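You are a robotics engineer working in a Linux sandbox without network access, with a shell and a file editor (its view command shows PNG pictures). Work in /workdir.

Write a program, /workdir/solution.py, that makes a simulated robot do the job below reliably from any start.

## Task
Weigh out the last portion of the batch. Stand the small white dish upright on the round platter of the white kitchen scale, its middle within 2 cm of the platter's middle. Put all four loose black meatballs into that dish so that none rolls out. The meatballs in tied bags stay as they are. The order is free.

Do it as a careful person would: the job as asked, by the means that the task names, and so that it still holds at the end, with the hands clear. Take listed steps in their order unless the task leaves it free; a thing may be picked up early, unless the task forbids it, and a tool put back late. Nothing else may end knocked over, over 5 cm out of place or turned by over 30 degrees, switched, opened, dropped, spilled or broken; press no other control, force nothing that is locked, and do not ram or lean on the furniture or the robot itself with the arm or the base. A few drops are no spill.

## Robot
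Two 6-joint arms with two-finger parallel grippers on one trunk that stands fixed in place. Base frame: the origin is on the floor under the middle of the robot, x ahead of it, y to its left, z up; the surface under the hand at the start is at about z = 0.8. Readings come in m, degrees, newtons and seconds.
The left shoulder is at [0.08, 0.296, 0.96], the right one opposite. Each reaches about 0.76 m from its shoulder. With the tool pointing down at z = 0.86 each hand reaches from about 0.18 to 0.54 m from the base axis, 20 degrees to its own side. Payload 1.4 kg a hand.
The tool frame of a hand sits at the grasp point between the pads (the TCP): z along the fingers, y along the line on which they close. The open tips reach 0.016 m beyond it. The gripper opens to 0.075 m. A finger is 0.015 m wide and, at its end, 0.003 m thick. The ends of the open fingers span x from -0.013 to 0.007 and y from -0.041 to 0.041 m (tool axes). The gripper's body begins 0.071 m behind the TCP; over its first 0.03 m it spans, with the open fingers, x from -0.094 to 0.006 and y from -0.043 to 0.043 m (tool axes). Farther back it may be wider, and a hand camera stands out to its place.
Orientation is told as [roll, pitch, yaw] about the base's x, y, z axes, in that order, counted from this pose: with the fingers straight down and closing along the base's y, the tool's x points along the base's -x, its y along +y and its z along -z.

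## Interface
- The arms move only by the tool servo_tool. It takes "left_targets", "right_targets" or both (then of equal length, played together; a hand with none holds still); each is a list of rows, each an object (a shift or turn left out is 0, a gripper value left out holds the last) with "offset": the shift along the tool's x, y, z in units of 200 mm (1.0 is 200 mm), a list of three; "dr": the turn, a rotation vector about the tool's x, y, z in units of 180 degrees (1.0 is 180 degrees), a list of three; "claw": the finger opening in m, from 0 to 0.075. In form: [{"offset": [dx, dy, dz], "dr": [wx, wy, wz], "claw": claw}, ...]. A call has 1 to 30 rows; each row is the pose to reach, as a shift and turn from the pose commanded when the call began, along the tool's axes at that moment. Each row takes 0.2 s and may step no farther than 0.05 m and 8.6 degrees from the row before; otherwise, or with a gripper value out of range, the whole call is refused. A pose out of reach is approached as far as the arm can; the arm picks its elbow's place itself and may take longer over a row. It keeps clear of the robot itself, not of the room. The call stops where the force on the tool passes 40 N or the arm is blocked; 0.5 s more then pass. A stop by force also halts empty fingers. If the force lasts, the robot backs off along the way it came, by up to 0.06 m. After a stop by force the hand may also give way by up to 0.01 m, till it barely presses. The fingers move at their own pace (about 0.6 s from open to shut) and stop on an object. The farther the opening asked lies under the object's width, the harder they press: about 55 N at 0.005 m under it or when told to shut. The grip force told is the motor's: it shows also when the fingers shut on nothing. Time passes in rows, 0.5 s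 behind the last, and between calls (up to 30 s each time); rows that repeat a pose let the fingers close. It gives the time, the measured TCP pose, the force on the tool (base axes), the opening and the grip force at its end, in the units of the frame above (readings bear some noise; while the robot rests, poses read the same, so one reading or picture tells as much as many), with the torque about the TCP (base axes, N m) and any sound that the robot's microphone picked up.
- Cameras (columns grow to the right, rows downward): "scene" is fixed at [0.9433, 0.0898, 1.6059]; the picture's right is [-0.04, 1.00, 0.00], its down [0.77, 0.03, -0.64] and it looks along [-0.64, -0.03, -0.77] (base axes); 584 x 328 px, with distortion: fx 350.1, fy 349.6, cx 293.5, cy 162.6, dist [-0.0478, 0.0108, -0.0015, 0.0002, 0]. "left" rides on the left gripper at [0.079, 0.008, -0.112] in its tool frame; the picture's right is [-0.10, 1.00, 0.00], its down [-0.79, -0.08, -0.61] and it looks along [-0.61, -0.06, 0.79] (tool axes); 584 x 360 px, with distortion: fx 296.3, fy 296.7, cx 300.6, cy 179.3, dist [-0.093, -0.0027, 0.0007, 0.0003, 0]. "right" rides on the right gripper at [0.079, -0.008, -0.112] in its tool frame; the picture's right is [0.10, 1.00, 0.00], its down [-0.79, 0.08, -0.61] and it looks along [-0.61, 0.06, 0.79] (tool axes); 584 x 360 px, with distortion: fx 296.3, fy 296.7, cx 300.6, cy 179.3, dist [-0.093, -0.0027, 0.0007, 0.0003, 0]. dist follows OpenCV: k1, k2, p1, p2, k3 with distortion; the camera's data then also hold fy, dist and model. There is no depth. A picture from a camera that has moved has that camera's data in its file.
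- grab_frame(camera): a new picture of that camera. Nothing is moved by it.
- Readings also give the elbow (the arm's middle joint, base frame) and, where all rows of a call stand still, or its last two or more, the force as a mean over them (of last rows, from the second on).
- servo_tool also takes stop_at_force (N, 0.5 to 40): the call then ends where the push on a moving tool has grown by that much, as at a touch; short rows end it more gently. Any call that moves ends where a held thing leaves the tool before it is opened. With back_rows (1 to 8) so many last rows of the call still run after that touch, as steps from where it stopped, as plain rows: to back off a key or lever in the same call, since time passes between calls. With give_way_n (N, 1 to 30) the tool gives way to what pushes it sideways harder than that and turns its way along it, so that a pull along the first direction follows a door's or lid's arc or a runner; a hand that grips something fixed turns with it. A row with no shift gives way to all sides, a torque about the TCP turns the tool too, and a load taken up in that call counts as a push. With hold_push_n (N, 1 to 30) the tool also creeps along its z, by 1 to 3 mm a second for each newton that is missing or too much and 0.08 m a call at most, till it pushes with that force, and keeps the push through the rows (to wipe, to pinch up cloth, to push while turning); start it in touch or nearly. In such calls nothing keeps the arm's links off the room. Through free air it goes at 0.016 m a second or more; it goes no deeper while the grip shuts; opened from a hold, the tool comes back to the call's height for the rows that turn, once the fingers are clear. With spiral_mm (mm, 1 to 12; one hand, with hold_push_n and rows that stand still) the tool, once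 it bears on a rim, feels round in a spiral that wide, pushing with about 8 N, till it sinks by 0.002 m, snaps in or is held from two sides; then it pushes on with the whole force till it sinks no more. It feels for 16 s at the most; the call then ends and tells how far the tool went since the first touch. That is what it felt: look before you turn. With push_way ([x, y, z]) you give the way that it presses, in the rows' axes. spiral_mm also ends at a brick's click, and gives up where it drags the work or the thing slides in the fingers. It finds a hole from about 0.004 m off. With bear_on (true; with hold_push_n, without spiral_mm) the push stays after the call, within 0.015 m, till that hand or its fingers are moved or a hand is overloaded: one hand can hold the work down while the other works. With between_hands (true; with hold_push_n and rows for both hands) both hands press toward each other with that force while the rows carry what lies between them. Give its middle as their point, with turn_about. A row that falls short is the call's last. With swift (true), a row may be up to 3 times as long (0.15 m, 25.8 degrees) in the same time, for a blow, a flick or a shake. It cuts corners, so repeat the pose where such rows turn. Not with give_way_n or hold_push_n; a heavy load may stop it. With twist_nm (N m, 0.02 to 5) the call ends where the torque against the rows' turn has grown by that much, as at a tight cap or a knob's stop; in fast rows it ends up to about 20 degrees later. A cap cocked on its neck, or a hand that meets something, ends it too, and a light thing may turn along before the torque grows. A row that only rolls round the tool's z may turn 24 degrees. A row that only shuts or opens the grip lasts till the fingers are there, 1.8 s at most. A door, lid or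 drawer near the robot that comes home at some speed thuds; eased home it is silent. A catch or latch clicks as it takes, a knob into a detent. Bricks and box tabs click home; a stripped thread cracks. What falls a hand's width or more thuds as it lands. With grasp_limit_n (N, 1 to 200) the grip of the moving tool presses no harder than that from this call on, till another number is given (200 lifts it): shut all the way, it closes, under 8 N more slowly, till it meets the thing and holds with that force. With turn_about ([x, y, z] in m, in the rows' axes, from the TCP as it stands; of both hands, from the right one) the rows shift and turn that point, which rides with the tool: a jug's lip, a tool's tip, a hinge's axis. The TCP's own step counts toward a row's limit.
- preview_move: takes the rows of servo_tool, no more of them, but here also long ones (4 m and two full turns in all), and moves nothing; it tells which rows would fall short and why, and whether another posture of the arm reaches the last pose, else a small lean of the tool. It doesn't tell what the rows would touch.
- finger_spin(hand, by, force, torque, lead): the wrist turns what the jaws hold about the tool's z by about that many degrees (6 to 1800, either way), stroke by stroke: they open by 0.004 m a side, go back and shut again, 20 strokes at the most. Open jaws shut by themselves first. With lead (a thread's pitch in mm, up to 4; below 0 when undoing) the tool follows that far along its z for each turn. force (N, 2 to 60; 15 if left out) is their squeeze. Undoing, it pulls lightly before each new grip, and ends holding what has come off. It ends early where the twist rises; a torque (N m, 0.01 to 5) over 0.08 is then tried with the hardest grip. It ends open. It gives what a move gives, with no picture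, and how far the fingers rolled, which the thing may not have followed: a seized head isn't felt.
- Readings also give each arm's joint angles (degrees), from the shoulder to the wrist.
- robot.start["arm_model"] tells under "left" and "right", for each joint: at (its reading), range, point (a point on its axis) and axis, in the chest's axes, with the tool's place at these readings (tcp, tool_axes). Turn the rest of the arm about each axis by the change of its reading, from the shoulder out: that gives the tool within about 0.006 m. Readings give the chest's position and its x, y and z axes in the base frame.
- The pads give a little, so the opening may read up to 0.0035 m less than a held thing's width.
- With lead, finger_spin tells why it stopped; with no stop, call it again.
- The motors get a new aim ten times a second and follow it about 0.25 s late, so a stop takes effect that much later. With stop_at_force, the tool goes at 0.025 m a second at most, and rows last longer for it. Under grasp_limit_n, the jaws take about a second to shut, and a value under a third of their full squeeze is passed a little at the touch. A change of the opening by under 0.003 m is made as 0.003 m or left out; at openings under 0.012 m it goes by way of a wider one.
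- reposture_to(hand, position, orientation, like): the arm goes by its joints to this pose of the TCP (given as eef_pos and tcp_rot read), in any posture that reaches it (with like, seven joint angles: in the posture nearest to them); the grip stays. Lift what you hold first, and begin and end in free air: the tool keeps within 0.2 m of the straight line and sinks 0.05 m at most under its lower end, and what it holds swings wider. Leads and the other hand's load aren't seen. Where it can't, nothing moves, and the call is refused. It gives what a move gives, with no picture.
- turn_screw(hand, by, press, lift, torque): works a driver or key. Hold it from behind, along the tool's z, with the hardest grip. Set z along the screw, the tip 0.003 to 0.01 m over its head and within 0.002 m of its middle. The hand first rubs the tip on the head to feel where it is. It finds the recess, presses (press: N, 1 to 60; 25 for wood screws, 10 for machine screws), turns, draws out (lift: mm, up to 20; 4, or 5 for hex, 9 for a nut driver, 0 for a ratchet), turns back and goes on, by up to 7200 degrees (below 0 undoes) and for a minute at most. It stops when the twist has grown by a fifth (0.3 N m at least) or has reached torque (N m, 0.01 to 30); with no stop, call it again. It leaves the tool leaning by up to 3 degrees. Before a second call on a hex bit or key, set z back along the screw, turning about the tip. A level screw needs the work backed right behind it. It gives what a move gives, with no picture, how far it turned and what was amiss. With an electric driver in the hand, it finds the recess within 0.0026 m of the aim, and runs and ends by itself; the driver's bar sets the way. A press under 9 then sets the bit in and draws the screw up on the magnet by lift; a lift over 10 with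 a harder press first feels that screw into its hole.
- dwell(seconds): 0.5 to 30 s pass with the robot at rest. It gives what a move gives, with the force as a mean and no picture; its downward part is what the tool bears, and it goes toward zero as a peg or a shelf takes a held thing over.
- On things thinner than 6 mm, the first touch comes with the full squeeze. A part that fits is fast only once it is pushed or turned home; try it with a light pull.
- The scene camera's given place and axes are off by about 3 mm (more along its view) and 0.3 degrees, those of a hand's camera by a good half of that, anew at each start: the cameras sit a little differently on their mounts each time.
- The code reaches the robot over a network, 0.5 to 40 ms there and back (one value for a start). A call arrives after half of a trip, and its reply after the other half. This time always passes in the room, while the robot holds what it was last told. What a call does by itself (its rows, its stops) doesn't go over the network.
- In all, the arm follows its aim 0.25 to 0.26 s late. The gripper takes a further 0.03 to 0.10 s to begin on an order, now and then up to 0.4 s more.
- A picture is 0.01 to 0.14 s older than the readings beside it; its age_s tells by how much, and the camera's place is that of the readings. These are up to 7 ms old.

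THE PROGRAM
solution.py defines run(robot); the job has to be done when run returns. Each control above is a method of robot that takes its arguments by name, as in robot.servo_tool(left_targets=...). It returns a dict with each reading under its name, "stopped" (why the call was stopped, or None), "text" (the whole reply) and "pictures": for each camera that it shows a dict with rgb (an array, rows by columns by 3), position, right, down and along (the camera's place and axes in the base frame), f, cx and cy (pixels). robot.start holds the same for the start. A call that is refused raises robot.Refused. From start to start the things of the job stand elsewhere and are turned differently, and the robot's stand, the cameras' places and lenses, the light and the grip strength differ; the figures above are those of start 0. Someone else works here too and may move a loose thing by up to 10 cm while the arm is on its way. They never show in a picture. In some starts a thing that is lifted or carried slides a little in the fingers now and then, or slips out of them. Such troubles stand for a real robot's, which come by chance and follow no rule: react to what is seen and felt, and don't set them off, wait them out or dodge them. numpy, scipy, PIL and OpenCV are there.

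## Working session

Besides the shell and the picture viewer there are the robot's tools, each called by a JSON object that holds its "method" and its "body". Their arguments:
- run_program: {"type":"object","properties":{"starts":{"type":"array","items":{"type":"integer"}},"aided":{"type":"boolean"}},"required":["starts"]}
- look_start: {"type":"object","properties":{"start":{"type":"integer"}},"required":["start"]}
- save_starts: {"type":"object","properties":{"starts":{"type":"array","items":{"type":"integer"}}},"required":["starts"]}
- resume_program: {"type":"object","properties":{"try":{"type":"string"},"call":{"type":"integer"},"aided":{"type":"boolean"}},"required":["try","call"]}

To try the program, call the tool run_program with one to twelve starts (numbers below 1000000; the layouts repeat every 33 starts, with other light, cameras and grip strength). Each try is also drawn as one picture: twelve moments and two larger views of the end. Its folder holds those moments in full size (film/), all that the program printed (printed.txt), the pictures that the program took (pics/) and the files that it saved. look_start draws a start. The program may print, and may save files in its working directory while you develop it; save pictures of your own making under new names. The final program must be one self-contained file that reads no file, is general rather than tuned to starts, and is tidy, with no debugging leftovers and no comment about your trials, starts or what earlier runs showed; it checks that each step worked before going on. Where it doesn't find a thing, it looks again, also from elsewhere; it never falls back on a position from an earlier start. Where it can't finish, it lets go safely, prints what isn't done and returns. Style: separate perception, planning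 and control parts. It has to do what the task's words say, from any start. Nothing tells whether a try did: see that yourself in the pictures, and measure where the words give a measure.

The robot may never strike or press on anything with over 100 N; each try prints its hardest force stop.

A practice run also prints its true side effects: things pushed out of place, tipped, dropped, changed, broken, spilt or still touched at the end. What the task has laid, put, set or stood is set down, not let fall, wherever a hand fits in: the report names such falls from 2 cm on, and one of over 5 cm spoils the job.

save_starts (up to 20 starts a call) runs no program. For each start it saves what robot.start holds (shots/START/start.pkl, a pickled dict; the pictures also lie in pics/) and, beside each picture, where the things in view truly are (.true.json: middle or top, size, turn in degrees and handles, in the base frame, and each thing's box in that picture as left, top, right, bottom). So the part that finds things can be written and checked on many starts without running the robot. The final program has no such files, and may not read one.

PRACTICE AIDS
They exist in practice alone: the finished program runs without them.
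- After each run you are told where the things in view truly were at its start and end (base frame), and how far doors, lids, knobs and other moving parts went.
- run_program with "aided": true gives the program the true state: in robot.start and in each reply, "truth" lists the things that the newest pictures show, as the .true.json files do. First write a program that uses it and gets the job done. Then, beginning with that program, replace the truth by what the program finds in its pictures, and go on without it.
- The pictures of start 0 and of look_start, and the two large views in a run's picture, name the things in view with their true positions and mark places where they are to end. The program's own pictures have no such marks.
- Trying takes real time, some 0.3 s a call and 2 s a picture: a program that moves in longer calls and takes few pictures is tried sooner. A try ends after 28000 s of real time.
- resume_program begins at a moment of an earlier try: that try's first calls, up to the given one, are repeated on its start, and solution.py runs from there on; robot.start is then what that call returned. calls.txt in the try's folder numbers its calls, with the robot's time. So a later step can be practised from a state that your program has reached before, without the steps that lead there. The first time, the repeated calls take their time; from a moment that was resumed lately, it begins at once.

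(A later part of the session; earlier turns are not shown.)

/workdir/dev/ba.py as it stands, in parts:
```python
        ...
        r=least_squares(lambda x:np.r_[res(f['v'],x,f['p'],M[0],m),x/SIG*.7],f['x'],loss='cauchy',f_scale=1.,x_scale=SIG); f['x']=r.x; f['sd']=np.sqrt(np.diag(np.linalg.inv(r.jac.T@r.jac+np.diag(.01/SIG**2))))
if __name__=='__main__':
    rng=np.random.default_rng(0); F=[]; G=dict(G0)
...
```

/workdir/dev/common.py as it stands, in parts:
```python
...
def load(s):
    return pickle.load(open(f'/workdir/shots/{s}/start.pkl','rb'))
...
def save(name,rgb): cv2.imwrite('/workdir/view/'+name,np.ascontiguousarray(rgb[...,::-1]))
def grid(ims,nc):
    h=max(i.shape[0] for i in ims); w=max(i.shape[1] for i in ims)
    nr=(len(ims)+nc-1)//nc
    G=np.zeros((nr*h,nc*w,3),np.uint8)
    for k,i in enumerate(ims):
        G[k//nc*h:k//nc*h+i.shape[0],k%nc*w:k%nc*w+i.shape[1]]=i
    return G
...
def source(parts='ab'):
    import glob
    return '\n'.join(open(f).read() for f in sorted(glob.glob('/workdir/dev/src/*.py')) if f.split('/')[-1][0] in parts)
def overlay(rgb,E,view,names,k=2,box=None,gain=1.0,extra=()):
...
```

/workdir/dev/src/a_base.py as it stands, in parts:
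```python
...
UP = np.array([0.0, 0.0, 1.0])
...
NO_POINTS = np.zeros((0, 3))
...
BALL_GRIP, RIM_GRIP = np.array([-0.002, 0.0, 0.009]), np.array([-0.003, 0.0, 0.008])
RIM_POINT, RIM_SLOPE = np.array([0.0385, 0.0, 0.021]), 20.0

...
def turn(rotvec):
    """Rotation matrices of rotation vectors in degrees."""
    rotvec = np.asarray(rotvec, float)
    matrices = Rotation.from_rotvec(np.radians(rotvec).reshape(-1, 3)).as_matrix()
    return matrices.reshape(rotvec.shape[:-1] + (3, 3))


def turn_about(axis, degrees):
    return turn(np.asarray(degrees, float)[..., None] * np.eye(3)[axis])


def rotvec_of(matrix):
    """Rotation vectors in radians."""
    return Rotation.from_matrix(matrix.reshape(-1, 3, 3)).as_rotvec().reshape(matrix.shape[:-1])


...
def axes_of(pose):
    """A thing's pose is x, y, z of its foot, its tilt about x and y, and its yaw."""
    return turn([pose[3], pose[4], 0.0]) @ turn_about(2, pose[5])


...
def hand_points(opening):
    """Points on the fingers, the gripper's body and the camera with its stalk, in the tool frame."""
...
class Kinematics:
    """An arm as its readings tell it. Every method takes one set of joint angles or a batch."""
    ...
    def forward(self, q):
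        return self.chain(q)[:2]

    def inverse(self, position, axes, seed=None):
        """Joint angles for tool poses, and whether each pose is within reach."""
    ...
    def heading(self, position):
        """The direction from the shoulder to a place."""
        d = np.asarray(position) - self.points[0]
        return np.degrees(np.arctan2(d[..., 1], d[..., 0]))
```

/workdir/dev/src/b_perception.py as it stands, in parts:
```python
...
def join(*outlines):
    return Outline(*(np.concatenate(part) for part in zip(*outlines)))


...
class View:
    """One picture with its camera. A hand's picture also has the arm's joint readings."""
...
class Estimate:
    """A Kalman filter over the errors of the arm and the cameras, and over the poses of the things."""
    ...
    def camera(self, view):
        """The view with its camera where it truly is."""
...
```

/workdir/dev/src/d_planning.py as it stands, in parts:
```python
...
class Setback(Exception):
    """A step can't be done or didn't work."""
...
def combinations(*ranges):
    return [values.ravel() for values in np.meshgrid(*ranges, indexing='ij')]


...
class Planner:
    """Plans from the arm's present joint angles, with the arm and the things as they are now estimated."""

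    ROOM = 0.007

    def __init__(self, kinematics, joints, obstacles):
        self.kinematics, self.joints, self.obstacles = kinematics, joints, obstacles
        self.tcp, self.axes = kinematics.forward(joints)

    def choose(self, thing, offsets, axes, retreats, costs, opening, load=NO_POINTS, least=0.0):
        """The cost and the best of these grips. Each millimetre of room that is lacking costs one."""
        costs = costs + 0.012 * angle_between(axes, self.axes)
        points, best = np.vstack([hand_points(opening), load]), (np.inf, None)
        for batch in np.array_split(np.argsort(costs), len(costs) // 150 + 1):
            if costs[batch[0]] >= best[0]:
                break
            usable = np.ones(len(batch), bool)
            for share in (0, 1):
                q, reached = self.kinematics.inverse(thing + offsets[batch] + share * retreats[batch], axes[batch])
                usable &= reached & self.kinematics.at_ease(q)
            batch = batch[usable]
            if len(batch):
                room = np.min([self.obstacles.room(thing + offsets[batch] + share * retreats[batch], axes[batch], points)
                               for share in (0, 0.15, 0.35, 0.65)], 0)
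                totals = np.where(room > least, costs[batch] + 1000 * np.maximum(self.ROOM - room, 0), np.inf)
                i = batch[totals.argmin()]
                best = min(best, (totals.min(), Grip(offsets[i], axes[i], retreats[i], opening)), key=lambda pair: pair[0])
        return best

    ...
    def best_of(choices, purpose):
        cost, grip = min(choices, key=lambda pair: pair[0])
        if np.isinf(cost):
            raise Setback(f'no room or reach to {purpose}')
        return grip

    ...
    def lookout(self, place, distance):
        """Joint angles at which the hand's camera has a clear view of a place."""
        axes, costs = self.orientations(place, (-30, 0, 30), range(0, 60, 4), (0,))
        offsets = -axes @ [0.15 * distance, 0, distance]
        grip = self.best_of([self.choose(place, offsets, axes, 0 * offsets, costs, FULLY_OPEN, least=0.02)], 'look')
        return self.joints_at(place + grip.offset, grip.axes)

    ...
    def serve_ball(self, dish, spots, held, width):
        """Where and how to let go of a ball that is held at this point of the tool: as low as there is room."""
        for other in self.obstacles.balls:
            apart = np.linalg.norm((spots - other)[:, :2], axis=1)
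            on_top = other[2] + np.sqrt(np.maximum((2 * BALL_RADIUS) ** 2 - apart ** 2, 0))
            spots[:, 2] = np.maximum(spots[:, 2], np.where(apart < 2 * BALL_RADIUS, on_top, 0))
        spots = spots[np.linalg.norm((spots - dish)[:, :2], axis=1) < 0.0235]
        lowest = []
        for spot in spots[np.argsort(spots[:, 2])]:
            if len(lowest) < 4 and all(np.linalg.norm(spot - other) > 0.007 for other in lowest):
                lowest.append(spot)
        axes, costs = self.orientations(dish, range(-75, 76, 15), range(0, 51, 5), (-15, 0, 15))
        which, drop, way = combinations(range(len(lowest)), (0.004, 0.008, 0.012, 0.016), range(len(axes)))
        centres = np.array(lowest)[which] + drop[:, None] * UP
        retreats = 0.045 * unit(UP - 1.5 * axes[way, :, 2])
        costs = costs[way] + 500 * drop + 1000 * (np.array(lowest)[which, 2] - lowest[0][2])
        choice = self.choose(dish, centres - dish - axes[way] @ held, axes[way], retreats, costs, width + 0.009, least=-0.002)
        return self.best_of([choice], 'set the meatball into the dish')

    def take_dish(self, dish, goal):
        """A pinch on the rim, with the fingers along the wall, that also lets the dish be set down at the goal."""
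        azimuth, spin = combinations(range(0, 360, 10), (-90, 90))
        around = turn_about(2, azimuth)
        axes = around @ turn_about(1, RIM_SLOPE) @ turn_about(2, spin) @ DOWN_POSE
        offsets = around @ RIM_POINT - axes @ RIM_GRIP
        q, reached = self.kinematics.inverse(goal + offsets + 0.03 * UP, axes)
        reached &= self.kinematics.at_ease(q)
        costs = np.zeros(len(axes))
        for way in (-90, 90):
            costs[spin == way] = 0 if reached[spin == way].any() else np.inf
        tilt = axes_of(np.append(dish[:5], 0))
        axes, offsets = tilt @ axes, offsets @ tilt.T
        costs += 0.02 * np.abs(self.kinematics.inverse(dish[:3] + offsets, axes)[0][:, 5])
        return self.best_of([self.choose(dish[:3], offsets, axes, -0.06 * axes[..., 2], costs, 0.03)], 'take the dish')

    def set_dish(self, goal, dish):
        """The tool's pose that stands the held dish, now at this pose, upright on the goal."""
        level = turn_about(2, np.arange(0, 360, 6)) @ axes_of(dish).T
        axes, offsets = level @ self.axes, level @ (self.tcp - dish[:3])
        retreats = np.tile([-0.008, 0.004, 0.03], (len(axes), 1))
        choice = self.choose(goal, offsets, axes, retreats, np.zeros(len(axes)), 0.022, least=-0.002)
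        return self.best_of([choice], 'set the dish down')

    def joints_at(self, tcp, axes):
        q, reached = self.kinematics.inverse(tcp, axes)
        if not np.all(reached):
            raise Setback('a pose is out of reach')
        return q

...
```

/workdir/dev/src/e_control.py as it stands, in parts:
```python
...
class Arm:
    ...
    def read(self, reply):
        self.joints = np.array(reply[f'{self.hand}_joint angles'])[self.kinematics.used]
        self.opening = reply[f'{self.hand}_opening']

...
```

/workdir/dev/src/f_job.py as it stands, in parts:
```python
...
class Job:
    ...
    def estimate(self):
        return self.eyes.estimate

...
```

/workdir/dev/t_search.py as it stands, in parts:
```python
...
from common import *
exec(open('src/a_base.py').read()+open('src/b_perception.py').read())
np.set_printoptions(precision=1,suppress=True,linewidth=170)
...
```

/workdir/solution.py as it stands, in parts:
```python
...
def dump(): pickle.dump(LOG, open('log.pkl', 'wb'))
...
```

```bash
cd /workdir/dev; python3 - <<'E'
s=open('src/d_planning.py').read()
s=s.replace("""        q, reached = self.kinematics.inverse(goal + offsets + 0.03 * UP, axes)""","""        q, reached = self.kinematics.inverse(goal + offsets, axes)""")
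a=s.index("        level = turn_about(2, np.arange(0, 360, 6))"); b=s.index("    def joints_at")
s=s[:a]+'''        outward, sideways, _ = turn_about(2, self.kinematics.heading(goal)).T
        yaw, tilt = combinations(range(0, 360, 6), (0, 3, 6, 9))
        level = turn(-tilt[:, None] * sideways) @ turn_about(2, yaw) @ axes_of(dish).T
        axes, offsets = level @ self.axes, level @ (self.tcp - dish[:3])
        retreats = np.tile(0.025 * UP - 0.012 * outward, (len(axes), 1))
        return self.best_of([self.choose(goal, offsets, axes, retreats, 1.0 * tilt, 0.022)], 'set the dish down')

'''+s[b:]
s=s.replace("""    def choose(self, thing, offsets, axes, retreats, costs, opening, load=NO_POINTS, least=0.0):
        \"\"\"The cost and the best of these grips. Each millimetre of room that is lacking costs one.\"\"\"""","""    def choose(self, thing, offsets, axes, retreats, costs, opening, wanted=0.007, least=-0.002):
        \"\"\"The cost and the best of these grips. Each millimetre that is lacking of the wanted room costs one.\"\"\"""")
s=s.replace("np.vstack([hand_points(opening), load]), (np.inf, None)","hand_points(opening), (np.inf, None)").replace("self.ROOM - room","wanted - room").replace("    ROOM = 0.007\n\n","")
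s=s.replace("FULLY_OPEN, least=0.02)","FULLY_OPEN, 0.03, 0.02)").replace("width + 0.009, least=-0.002)","width + 0.009, 0.004)")
s=s.replace("for spot in spots[np.argsort(spots[:, 2])]:","for spot in spots[np.argsort(spots[:, 2] - 0.1 * np.linalg.norm((spots - dish)[:, :2], axis=1))]:")
open('src/d_planning.py','w').write(s)
s=open('src/a_base.py').read()
s=s.replace("np.array([0.0385, 0.0, 0.021]), 20.0","np.array([0.0385, 0.0, 0.021]), 22.0")
open('src/a_base.py','w').write(s)
E
python3 t_plan.py 8 12 1 2| grep -v put
```

```text
8 look [ 361.8  149.2 1022.3] [26.5 17.9 73.1 80.9 90.  -0. ] dish [360. 141. 830.] [565. -80. 838.]
  dish q [ 10.1  29.4 106.2  44.3  68.    0.1] tilt 22 lean -22 open 30 room 9.0 0.1
  set  q [32.  61.8 40.9 55.5 87.  82.5] tilt 22 lean -22 open 22 room 8.7 0.0
  b0   q [13.4 66.1 41.1 43.2 95.4  9.5] tilt 30 lean 0 open 44 room 4.9 [-2. -0.  9.] 1.7
  b1   q [ 13.8  67.1  44.4  29.3  72.6 -29. ] tilt 42 lean 6 open 38 room -1.2 [-2. -0.  9.] 2.1
  b2   q [  9.7  66.2  40.1  48.2 101.    8.7] tilt 28 lean 6 open 44 room -1.7 [-2.  0.  9.] 2.4
  b3   q [ 6.7 69.8 36.2 38.  90.  -0. ] tilt 36 lean 0 open 44 room 6.3 [-2.  0.  9.] 1.1
12 look [ 361.8  149.2 1022.3] [26.5 17.9 73.2 80.9 90.  -0. ] dish [480. 196. 830.] [515. -80. 838.]
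  dish q [ 28.   48.1  74.1  57.  112.   -2.2] tilt 22 lean 22 open 30 room 9.0 0.1
  set  q [ 49.1  61.6  41.   59.6 103.1 -54.9] tilt 22 lean 22 open 22 room 8.7 0.1
  b0   q [13.6 66.4 37.7 57.9 90.   0. ] tilt 18 lean 0 open 44 room 6.7 [-2.  0.  9.] 0.3
  b1   q [ 14.5  65.5  42.8  46.5  67.2 -50.3] tilt 33 lean 6 open 44 room 2.5 [-2.  0.  9.] 2.5
  b2   q [ 7.6 64.1 41.8 59.1 90.   0. ] tilt 15 lean 0 open 44 room 4.5 [-2.  0.  9.] 2.0
  b3   q [ 6.5 63.7 44.8 45.  85.1 -9.6] tilt 27 lean 0 open 44 room 6.9 [-2. -0.  9.] 0.4
1 look [ 361.8  149.2 1022.3] [26.6 17.9 73.2 80.9 90.  -0. ] dish [342. 153. 830.] [465. -80. 838.]
  dish q [  8.7  26.  111.7  42.8  68.   -1.4] tilt 22 lean -22 open 30 room 9.0 0.1
  set  q [31.9 61.6 40.4 65.2 71.9 35.9] tilt 22 lean -22 open 22 room 8.7 0.1
  b0   q [15.2 62.2 45.2 63.7 88.5 -9.6] tilt 9 lean 0 open 44 room 7.8 [-2.  0.  9.] 0.2
  b1   q [ 14.9  62.6  46.4  57.3  63.1 -61.6] tilt 30 lean 0 open 44 room 5.7 [-2.  0.  9.] 2.3
  b2   q [ 8.  60.  49.6 64.5 91.   9.5] tilt 6 lean 0 open 44 room 5.6 [-2. -0.  9.] 1.0
  b3   q [ 7.9 64.  41.8 59.4 87.4 -9.7] tilt 15 lean 0 open 44 room 8.0 [-2.  0.  9.] 0.2
2 look [ 361.8  149.2 1022.3] [26.6 18.  73.1 80.9 90.  -0. ] dish [374. 181. 830.] [465. -80. 838.]
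  dish q [ 38.9  28.3 108.   43.2 112.   -1.2] tilt 22 lean 22 open 30 room 9.0 0.1
  set  q [ 54.5  62.1  39.5  65.8 108.2 -35.5] tilt 22 lean 22 open 22 room 8.7 0.1
  b0   q [15.3 62.4 44.9 63.8 88.5 -9.6] tilt 9 lean 0 open 44 room 7.8 [-2.  0.  9.] 0.2
  b1   q [ 14.9  62.7  46.1  57.4  63.1 -61.5] tilt 30 lean 0 open 44 room 5.7 [-2. -0.  9.] 2.2
  b2   q [ 8.  60.1 49.4 64.6 91.   9.5] tilt 6 lean 0 open 44 room 5.6 [-2. -0.  9.] 0.9
  b3   q [ 7.9 64.1 41.5 59.5 87.4 -9.7] tilt 15 lean 0 open 44 room 8.0 [-2.  0.  9.] 0.2
```

```bash
cd /workdir/dev; cat > debug_tail.py <<'E'


# ---- practice-only logging
import pickle as _pk, time as _time, traceback as _tb
np.set_printoptions(precision=1, suppress=True, linewidth=200)
_LOG, _PICS, _NOW = [], [], {'t': 0, 'truth': {}}
def _say(*a): _LOG.append('%6.1f ' % _NOW['t'] + ' '.join(str(x) for x in a))
def _truth(r):
    if 'truth' in r:
        T = {}
        for t in r['truth']: T.setdefault(t['name'], []).append(t)
        _NOW['truth'] = T
def _wrap(cls, name, after=None, before=None):
    f = getattr(cls, name)
    def g(self, *a, **k):
        if before: before(self, *a, **k)
        r = f(self, *a, **k)
        if after: after(self, r, *a, **k)
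        return r
    setattr(cls, name, g)
def _sent(self, r, rows, **o):
    _NOW['t'] = r['time']; _NOW['n'] = _NOW.get('n', 0) + 1
    extra = [l for l in r['text'].split('\n') if l and not l.startswith(('time', 'left_', 'right_', 'chest', 'left joints allow', 'right joints allow', 'truth'))]
    if extra or r['stopped']: _say('TEXT', r['stopped'], str(extra)[:400])
    if 'claw' in rows[0]: _say('  claw %.3f -> %.4f grip %s' % (rows[0]['claw'], self.opening, r[self.hand + '_grip_force']))
    _NOW['F'] = r[self.hand + '_contact_force']
def _moved(self, r, path, *a):
    _say('  move', self.hand, self.kinematics.forward(self.joints)[0] * 1e3, 'miss', (self.kinematics.forward(self.joints)[0] - self.kinematics.forward(path[-1])[0]) * 1e3, 'dq', np.round(self.joints - path[-1], 2).tolist(), 'F', _NOW['F'], 'open %.4f' % self.opening)
def _settled(self, r, goal, *a):
    _say('  settle', (self.kinematics.forward(self.joints)[0] - self.kinematics.forward(goal)[0]) * 1e3, 'q', self.joints, 'F', _NOW['F'])
def _prelook(self, camera, **k):
    _NOW['pre'] = self.estimate.arm().forward(self.arm.joints); _NOW['st'] = self.estimate.state.copy(); _NOW['fits'] = []
def _looked(self, sight, camera, **k):
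    E = self.estimate; p, R = E.arm().forward(self.arm.joints); p0, R0 = _NOW['pre']
    th = ' '.join('%s%s' % (n[0], np.round((E[n][:3] - _NOW['st'][E.ROWS[n]][:3]) * 1e3, 1).tolist()) for n in ('dish', 'ball') if n in sight.seen)
    _say('LOOK #%d' % (len(_PICS)), camera, 'arm', (p - p0) * 1e3, '%.1fdeg' % np.degrees(np.linalg.norm(rotvec_of(R @ R0.T))), th, ' / '.join(' '.join('%s%.2f' % (n[0], x) for n, x in f.items()) for f in _NOW['fits'] if f), 'MISSED %s' % sight.missed if sight.missed else '')
    _PICS.append(dict(camera=camera, picture=_NOW['pic'], q=self.arm.joints.copy(), opening=self.arm.opening, free=sight.camera.free, state=E.state.copy(), cov=E.cov.copy(), known=set(E.known), t=_NOW['t'], truth=_NOW['truth'], balls=[], step=_NOW.get('step')))
def _balls(self, r, sight, place, *a):
    _say('  balls', place, [np.round(b * 1e3).astype(int).tolist() for b in r])
    for P in _PICS[-2:]:
        if P['free'] is sight.camera.free: P['balls'] += list(r)
def _planned(name):
    def f(self, g, thing, *a):
        p = np.asarray(thing)[:3] + g.offset
        room = min(self.obstacles.room((p + k * g.retreat)[None], g.axes[None], hand_points(g.opening))[0] for k in (0, .15, .35, .65))
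        _say('  plan', name, 'at', np.asarray(thing)[:3] * 1e3, 'off', g.offset * 1e3, 'tilt %.0f lean %.0f open %.0f room %.1f' % (np.degrees(np.arccos(-g.axes[2, 2])), np.degrees(np.arcsin(g.axes[2, 1])), g.opening * 1e3, room * 1e3), 'q', self.kinematics.inverse(p, g.axes)[0].round())
    return f
_wrap(Arm, 'send', _sent); _wrap(Arm, 'follow', _moved); _wrap(Arm, 'settle', _settled)
_wrap(Eyes, 'look', _looked, _prelook); _wrap(Eyes, 'balls', _balls)
_wrap(Estimate, 'fitted', lambda s, r, *a: _NOW.setdefault('fits', []).append(r[1]))
for _n in ('take_ball', 'serve_ball', 'take_dish', 'set_dish'): _wrap(Planner, _n, _planned(_n))
for _n in ('survey', 'take_dish', 'set_dish_down', 'take_ball', 'serve_ball', 'back_off'):
    _wrap(Job, _n, None, lambda s, *a, _n=_n, **k: (_NOW.update(step=_n), _say('==', _n, 'call', _NOW.get('n', 0))))
_wrap(Job, 'measure_dish_in_hand', lambda s, r: _say('  in hand', s.dish_in_hand[0] * 1e3, 'tilt', s.estimate['dish'][3:5], 'foot', s.estimate['dish'][:3] * 1e3))
_init = Setback.__init__
def _setback(self, *a):
    _init(self, *a)
    if 'out of reach' not in a[0]: _say('SETBACK', *a)
Setback.__init__ = _setback
_run = run
class _Robot:
    def __init__(s, robot): s.r = robot
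    def __getattr__(s, n): return getattr(s.r, n)
    def grab_frame(s, camera):
        r = s.r.grab_frame(camera=camera); _NOW['pic'] = r['pictures'][camera]; _NOW['n'] = _NOW.get('n', 0) + 1; _truth(r); return r
def run(robot):
    t = _time.time()
    try:
        _run(_Robot(robot))
    except BaseException:
        _say(_tb.format_exc()); raise
    finally:
        _say('real %.0f s, cpu %.0f s' % (_time.time() - t, _time.process_time()))
        open('dbg.txt', 'w').write('\n'.join(_LOG) + '\n')
        for P in _PICS: P['picture'] = dict(P['picture'], rgb=cv2.imencode('.png', P['picture']['rgb'])[1]); P['free'] = cv2.imencode('.png', P['free'])[1]
        _pk.dump(({k: v for k, v in robot.start.items() if k != 'pictures'}, _PICS), open('pics.pkl', 'wb'))
E
cat > build.sh <<'E'
#!/bin/bash
cd /workdir/dev
python3 - "$@" <<'P'
import sys,glob
parts=[open(f).read().strip('\n') for f in sorted(glob.glob('src/*.py'))]
s='\n\n\n'.join(parts)+'\n'
if 'final' not in sys.argv: s+=open('debug_tail.py').read()
for extra in sys.argv[1:]:
    if extra.endswith('.py'): s+=open(extra).read()
compile(s,'solution.py','exec'); open('../solution.py','w').write(s); print(len(s.split('\n')),'lines')
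P
E
chmod +x build.sh; ./build.sh
cat > show.py <<'E'
import sys,glob
from common import *
exec(source('abc'))
def read(run):
    d=glob.glob(f'/workdir/runs/{run}*')[0]; st,P=pickle.load(open(d+'/pics.pkl','rb'))
    for p in P: p['picture']['rgb']=cv2.imdecode(p['picture']['rgb'],1); p['free']=cv2.imdecode(p['free'],0)
    return st,P
def restore(st,p):
    E=Estimate(Kinematics(st,'left')); E.state=p['state'].copy(); E.cov=p['cov'].copy(); E.known=set(p['known'])
    v=View(p['picture'],p['q'] if p['camera']=='left' else None); v.free=p['free']; return E,v
if __name__=='__main__':
    st,P=read(sys.argv[1]); ims=[]; raw='raw' in sys.argv
    for i in [int(a) for a in sys.argv[2:] if a.lstrip('-').isdigit()]:
        p=P[i]; E,v=restore(st,p); im=p['picture']['rgb'].copy() if raw or not E.known else overlay(p['picture']['rgb'],E,v,sorted(E.known),1,extra=p['balls'])
        cv2.putText(im,f"{i} {p['step']}",(3,im.shape[0]-6),0,.5,(255,255,0),1); ims.append(im)
    save('a.png',grid(ims,3 if len(ims)>4 else 2))
E
```

```text
1260 lines
```

{"method": "run_program", "body": {"starts": [4], "aided": true}}

```text
start 4: the program crashed; ended at 208 s after 125 calls; force stops 0; side effects: meatball is still touched; picture: runs/006_start4/film.png
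truly, at the start (base frame, m): dip dish middle [0.37, 0.173, 0.815], turned -16.0 degrees; scale platter middle [0.465, -0.08, 0.834], turned -90.0 degrees; black meatball middle [0.546, 0.17, 0.814], turned -14.0 degrees; black meatball middle [0.575, 0.115, 0.814], turned -173.0 degrees; black meatball middle [0.539, 0.229, 0.814], turned 145.0 degrees; black meatball middle [0.588, 0.226, 0.815], turned -56.0 degrees; light key middle [0.349, -0.136, 0.828], slid to -0.0 (shut 0.0, open 0.001); tare key middle [0.349, -0.114, 0.828], slid to -0.0 (shut 0.0, open 0.001); power key middle [0.349, -0.092, 0.828], slid to -0.0 (shut 0.0, open 0.001); kitchen scale middle [0.43, -0.08, 0.816], turned -90.0 degrees; zip bag of flour middle [0.543, -0.53, 0.828], turned -76.0 degrees; tied meatball bag middle [0.662, -0.267, 0.839], turned -90.0 degrees; zip bag of flour middle [0.551, -0.536, 0.82], turned -83.0 degrees; zip bag of flour middle [0.559, -0.542, 0.812], turned -93.0 degrees; pack of plastic bags middle [0.669, -0.413, 0.811], turned -92.0 degrees; zip bag of flour middle [0.567, -0.546, 0.804], turned -86.0 degrees
truly, at the end (base frame, m): dip dish middle [0.47, -0.08, 0.853], turned -104.0 degrees; scale platter middle [0.465, -0.08, 0.834], turned -90.0 degrees; black meatball middle [0.447, -0.085, 0.859], turned -77.0 degrees; black meatball middle [0.491, -0.082, 0.859], turned -129.0 degrees; black meatball middle [0.47, -0.091, 0.871], turned 119.0 degrees; black meatball middle [0.462, -0.062, 0.859], turned -125.0 degrees; kitchen scale middle [0.43, -0.08, 0.816], turned -90.0 degrees; power key middle [0.349, -0.092, 0.828], slid to -0.0 (shut 0.0, open 0.001); tare key middle [0.349, -0.114, 0.828], slid to -0.0 (shut 0.0, open 0.001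); light key middle [0.349, -0.136, 0.828], slid to -0.0 (shut 0.0, open 0.001); open plastic bag middle [0.703, -0.13, 0.833]; tied meatball bag middle [0.662, -0.267, 0.839], turned -90.0 degrees; steel tray middle [0.659, 0.18, 0.824], turned -93.0 degrees; tied meatball bag middle [0.734, -0.266, 0.835], turned -93.0 degrees; zip bag of flour middle [0.543, -0.53, 0.828], turned -76.0 degrees; zip bag of flour middle [0.551, -0.536, 0.82], turned -83.0 degrees
truly, parts that move: light key slides from 0 (shut) to 1 (open) mm: -0 at the start, -0 to -0 on the way, -0 at the end; tare key slides from 0 (shut) to 1 (open) mm: -0 at the start, -0 to -0 on the way, -0 at the end; power key slides from 0 (shut) to 1 (open) mm: -0 at the start, -0 to -0 on the way, -0 at the end
Setback: the ball is not where it was.
Setback: something is in the way of the fingers.
Traceback (most recent call last):
  File "solution.py", line 1173, in run
    self.serve_ball()
    ~~~~~~~~~~~~~~~^^
  File "solution.py", line 1200, in g
    r = f(self, *a, **k)
  File "solution.py", line 1149, in serve_ball
    self.slide(self.estimate['dish'][:3], grip, 0)
    ~~~~~~~~~~^^^^^^^^^^^^^^^^^^^^^^^^^^^^^^^^^^^^
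  File "solution.py", line 997, in slide
    raise Setback('something is in the way of the fingers')
<run_path>.Setback: something is in the way of the fingers

During handling of the above exception, another exception occurred:

Traceback (most recent call last):
  File "solution.py", line 1252, in run
    _run(_Robot(robot))
    ~~~~^^^^^^^^^^^^^^^
  File "solution.py", line 1183, in run
    Job(robot).run()
    ~~~~~~~~~~~~~~^^
  File "solution.py", line 1178, in run
    self.back_off()
    ~~~~~~~~~~~~~^^
  File "solution.py", line 1200, in g
    r = f(self, *a, **k)
  File "solution.py", line 1161, in back_off
    self.rise(max(0.01, TABLE + 0.11 - self.tool()[0][2]))
    ~~~~~~~~~^^^^^^^^^^^^^^^^^^^^^^^^^^^^^^^^^^^^^^^^^^^^^
  File "solution.py", line 1000, in rise
    self.arm.follow(self.planner().rise(height), 0.01)
    ~~~~~~~~~~~~~~~^^^^^^^^^^^^^^^^^^^^^^^^^^^^^^^^^^^
  File "solution.py", line 1200, in g
    r = f(self, *a, **k)
  File "solution.py", line 941, in follow
    self.play_through(commands, step)
    ~~~~~~~~~~~~~~~~~^^^^^^^^^^^^^^^^
  File "solution.py", line 933, in play_through
    raise Setback(f"the arm stopped short: {reply['stopped']}")
<run_path>.Setback: the arm stopped short: None
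```

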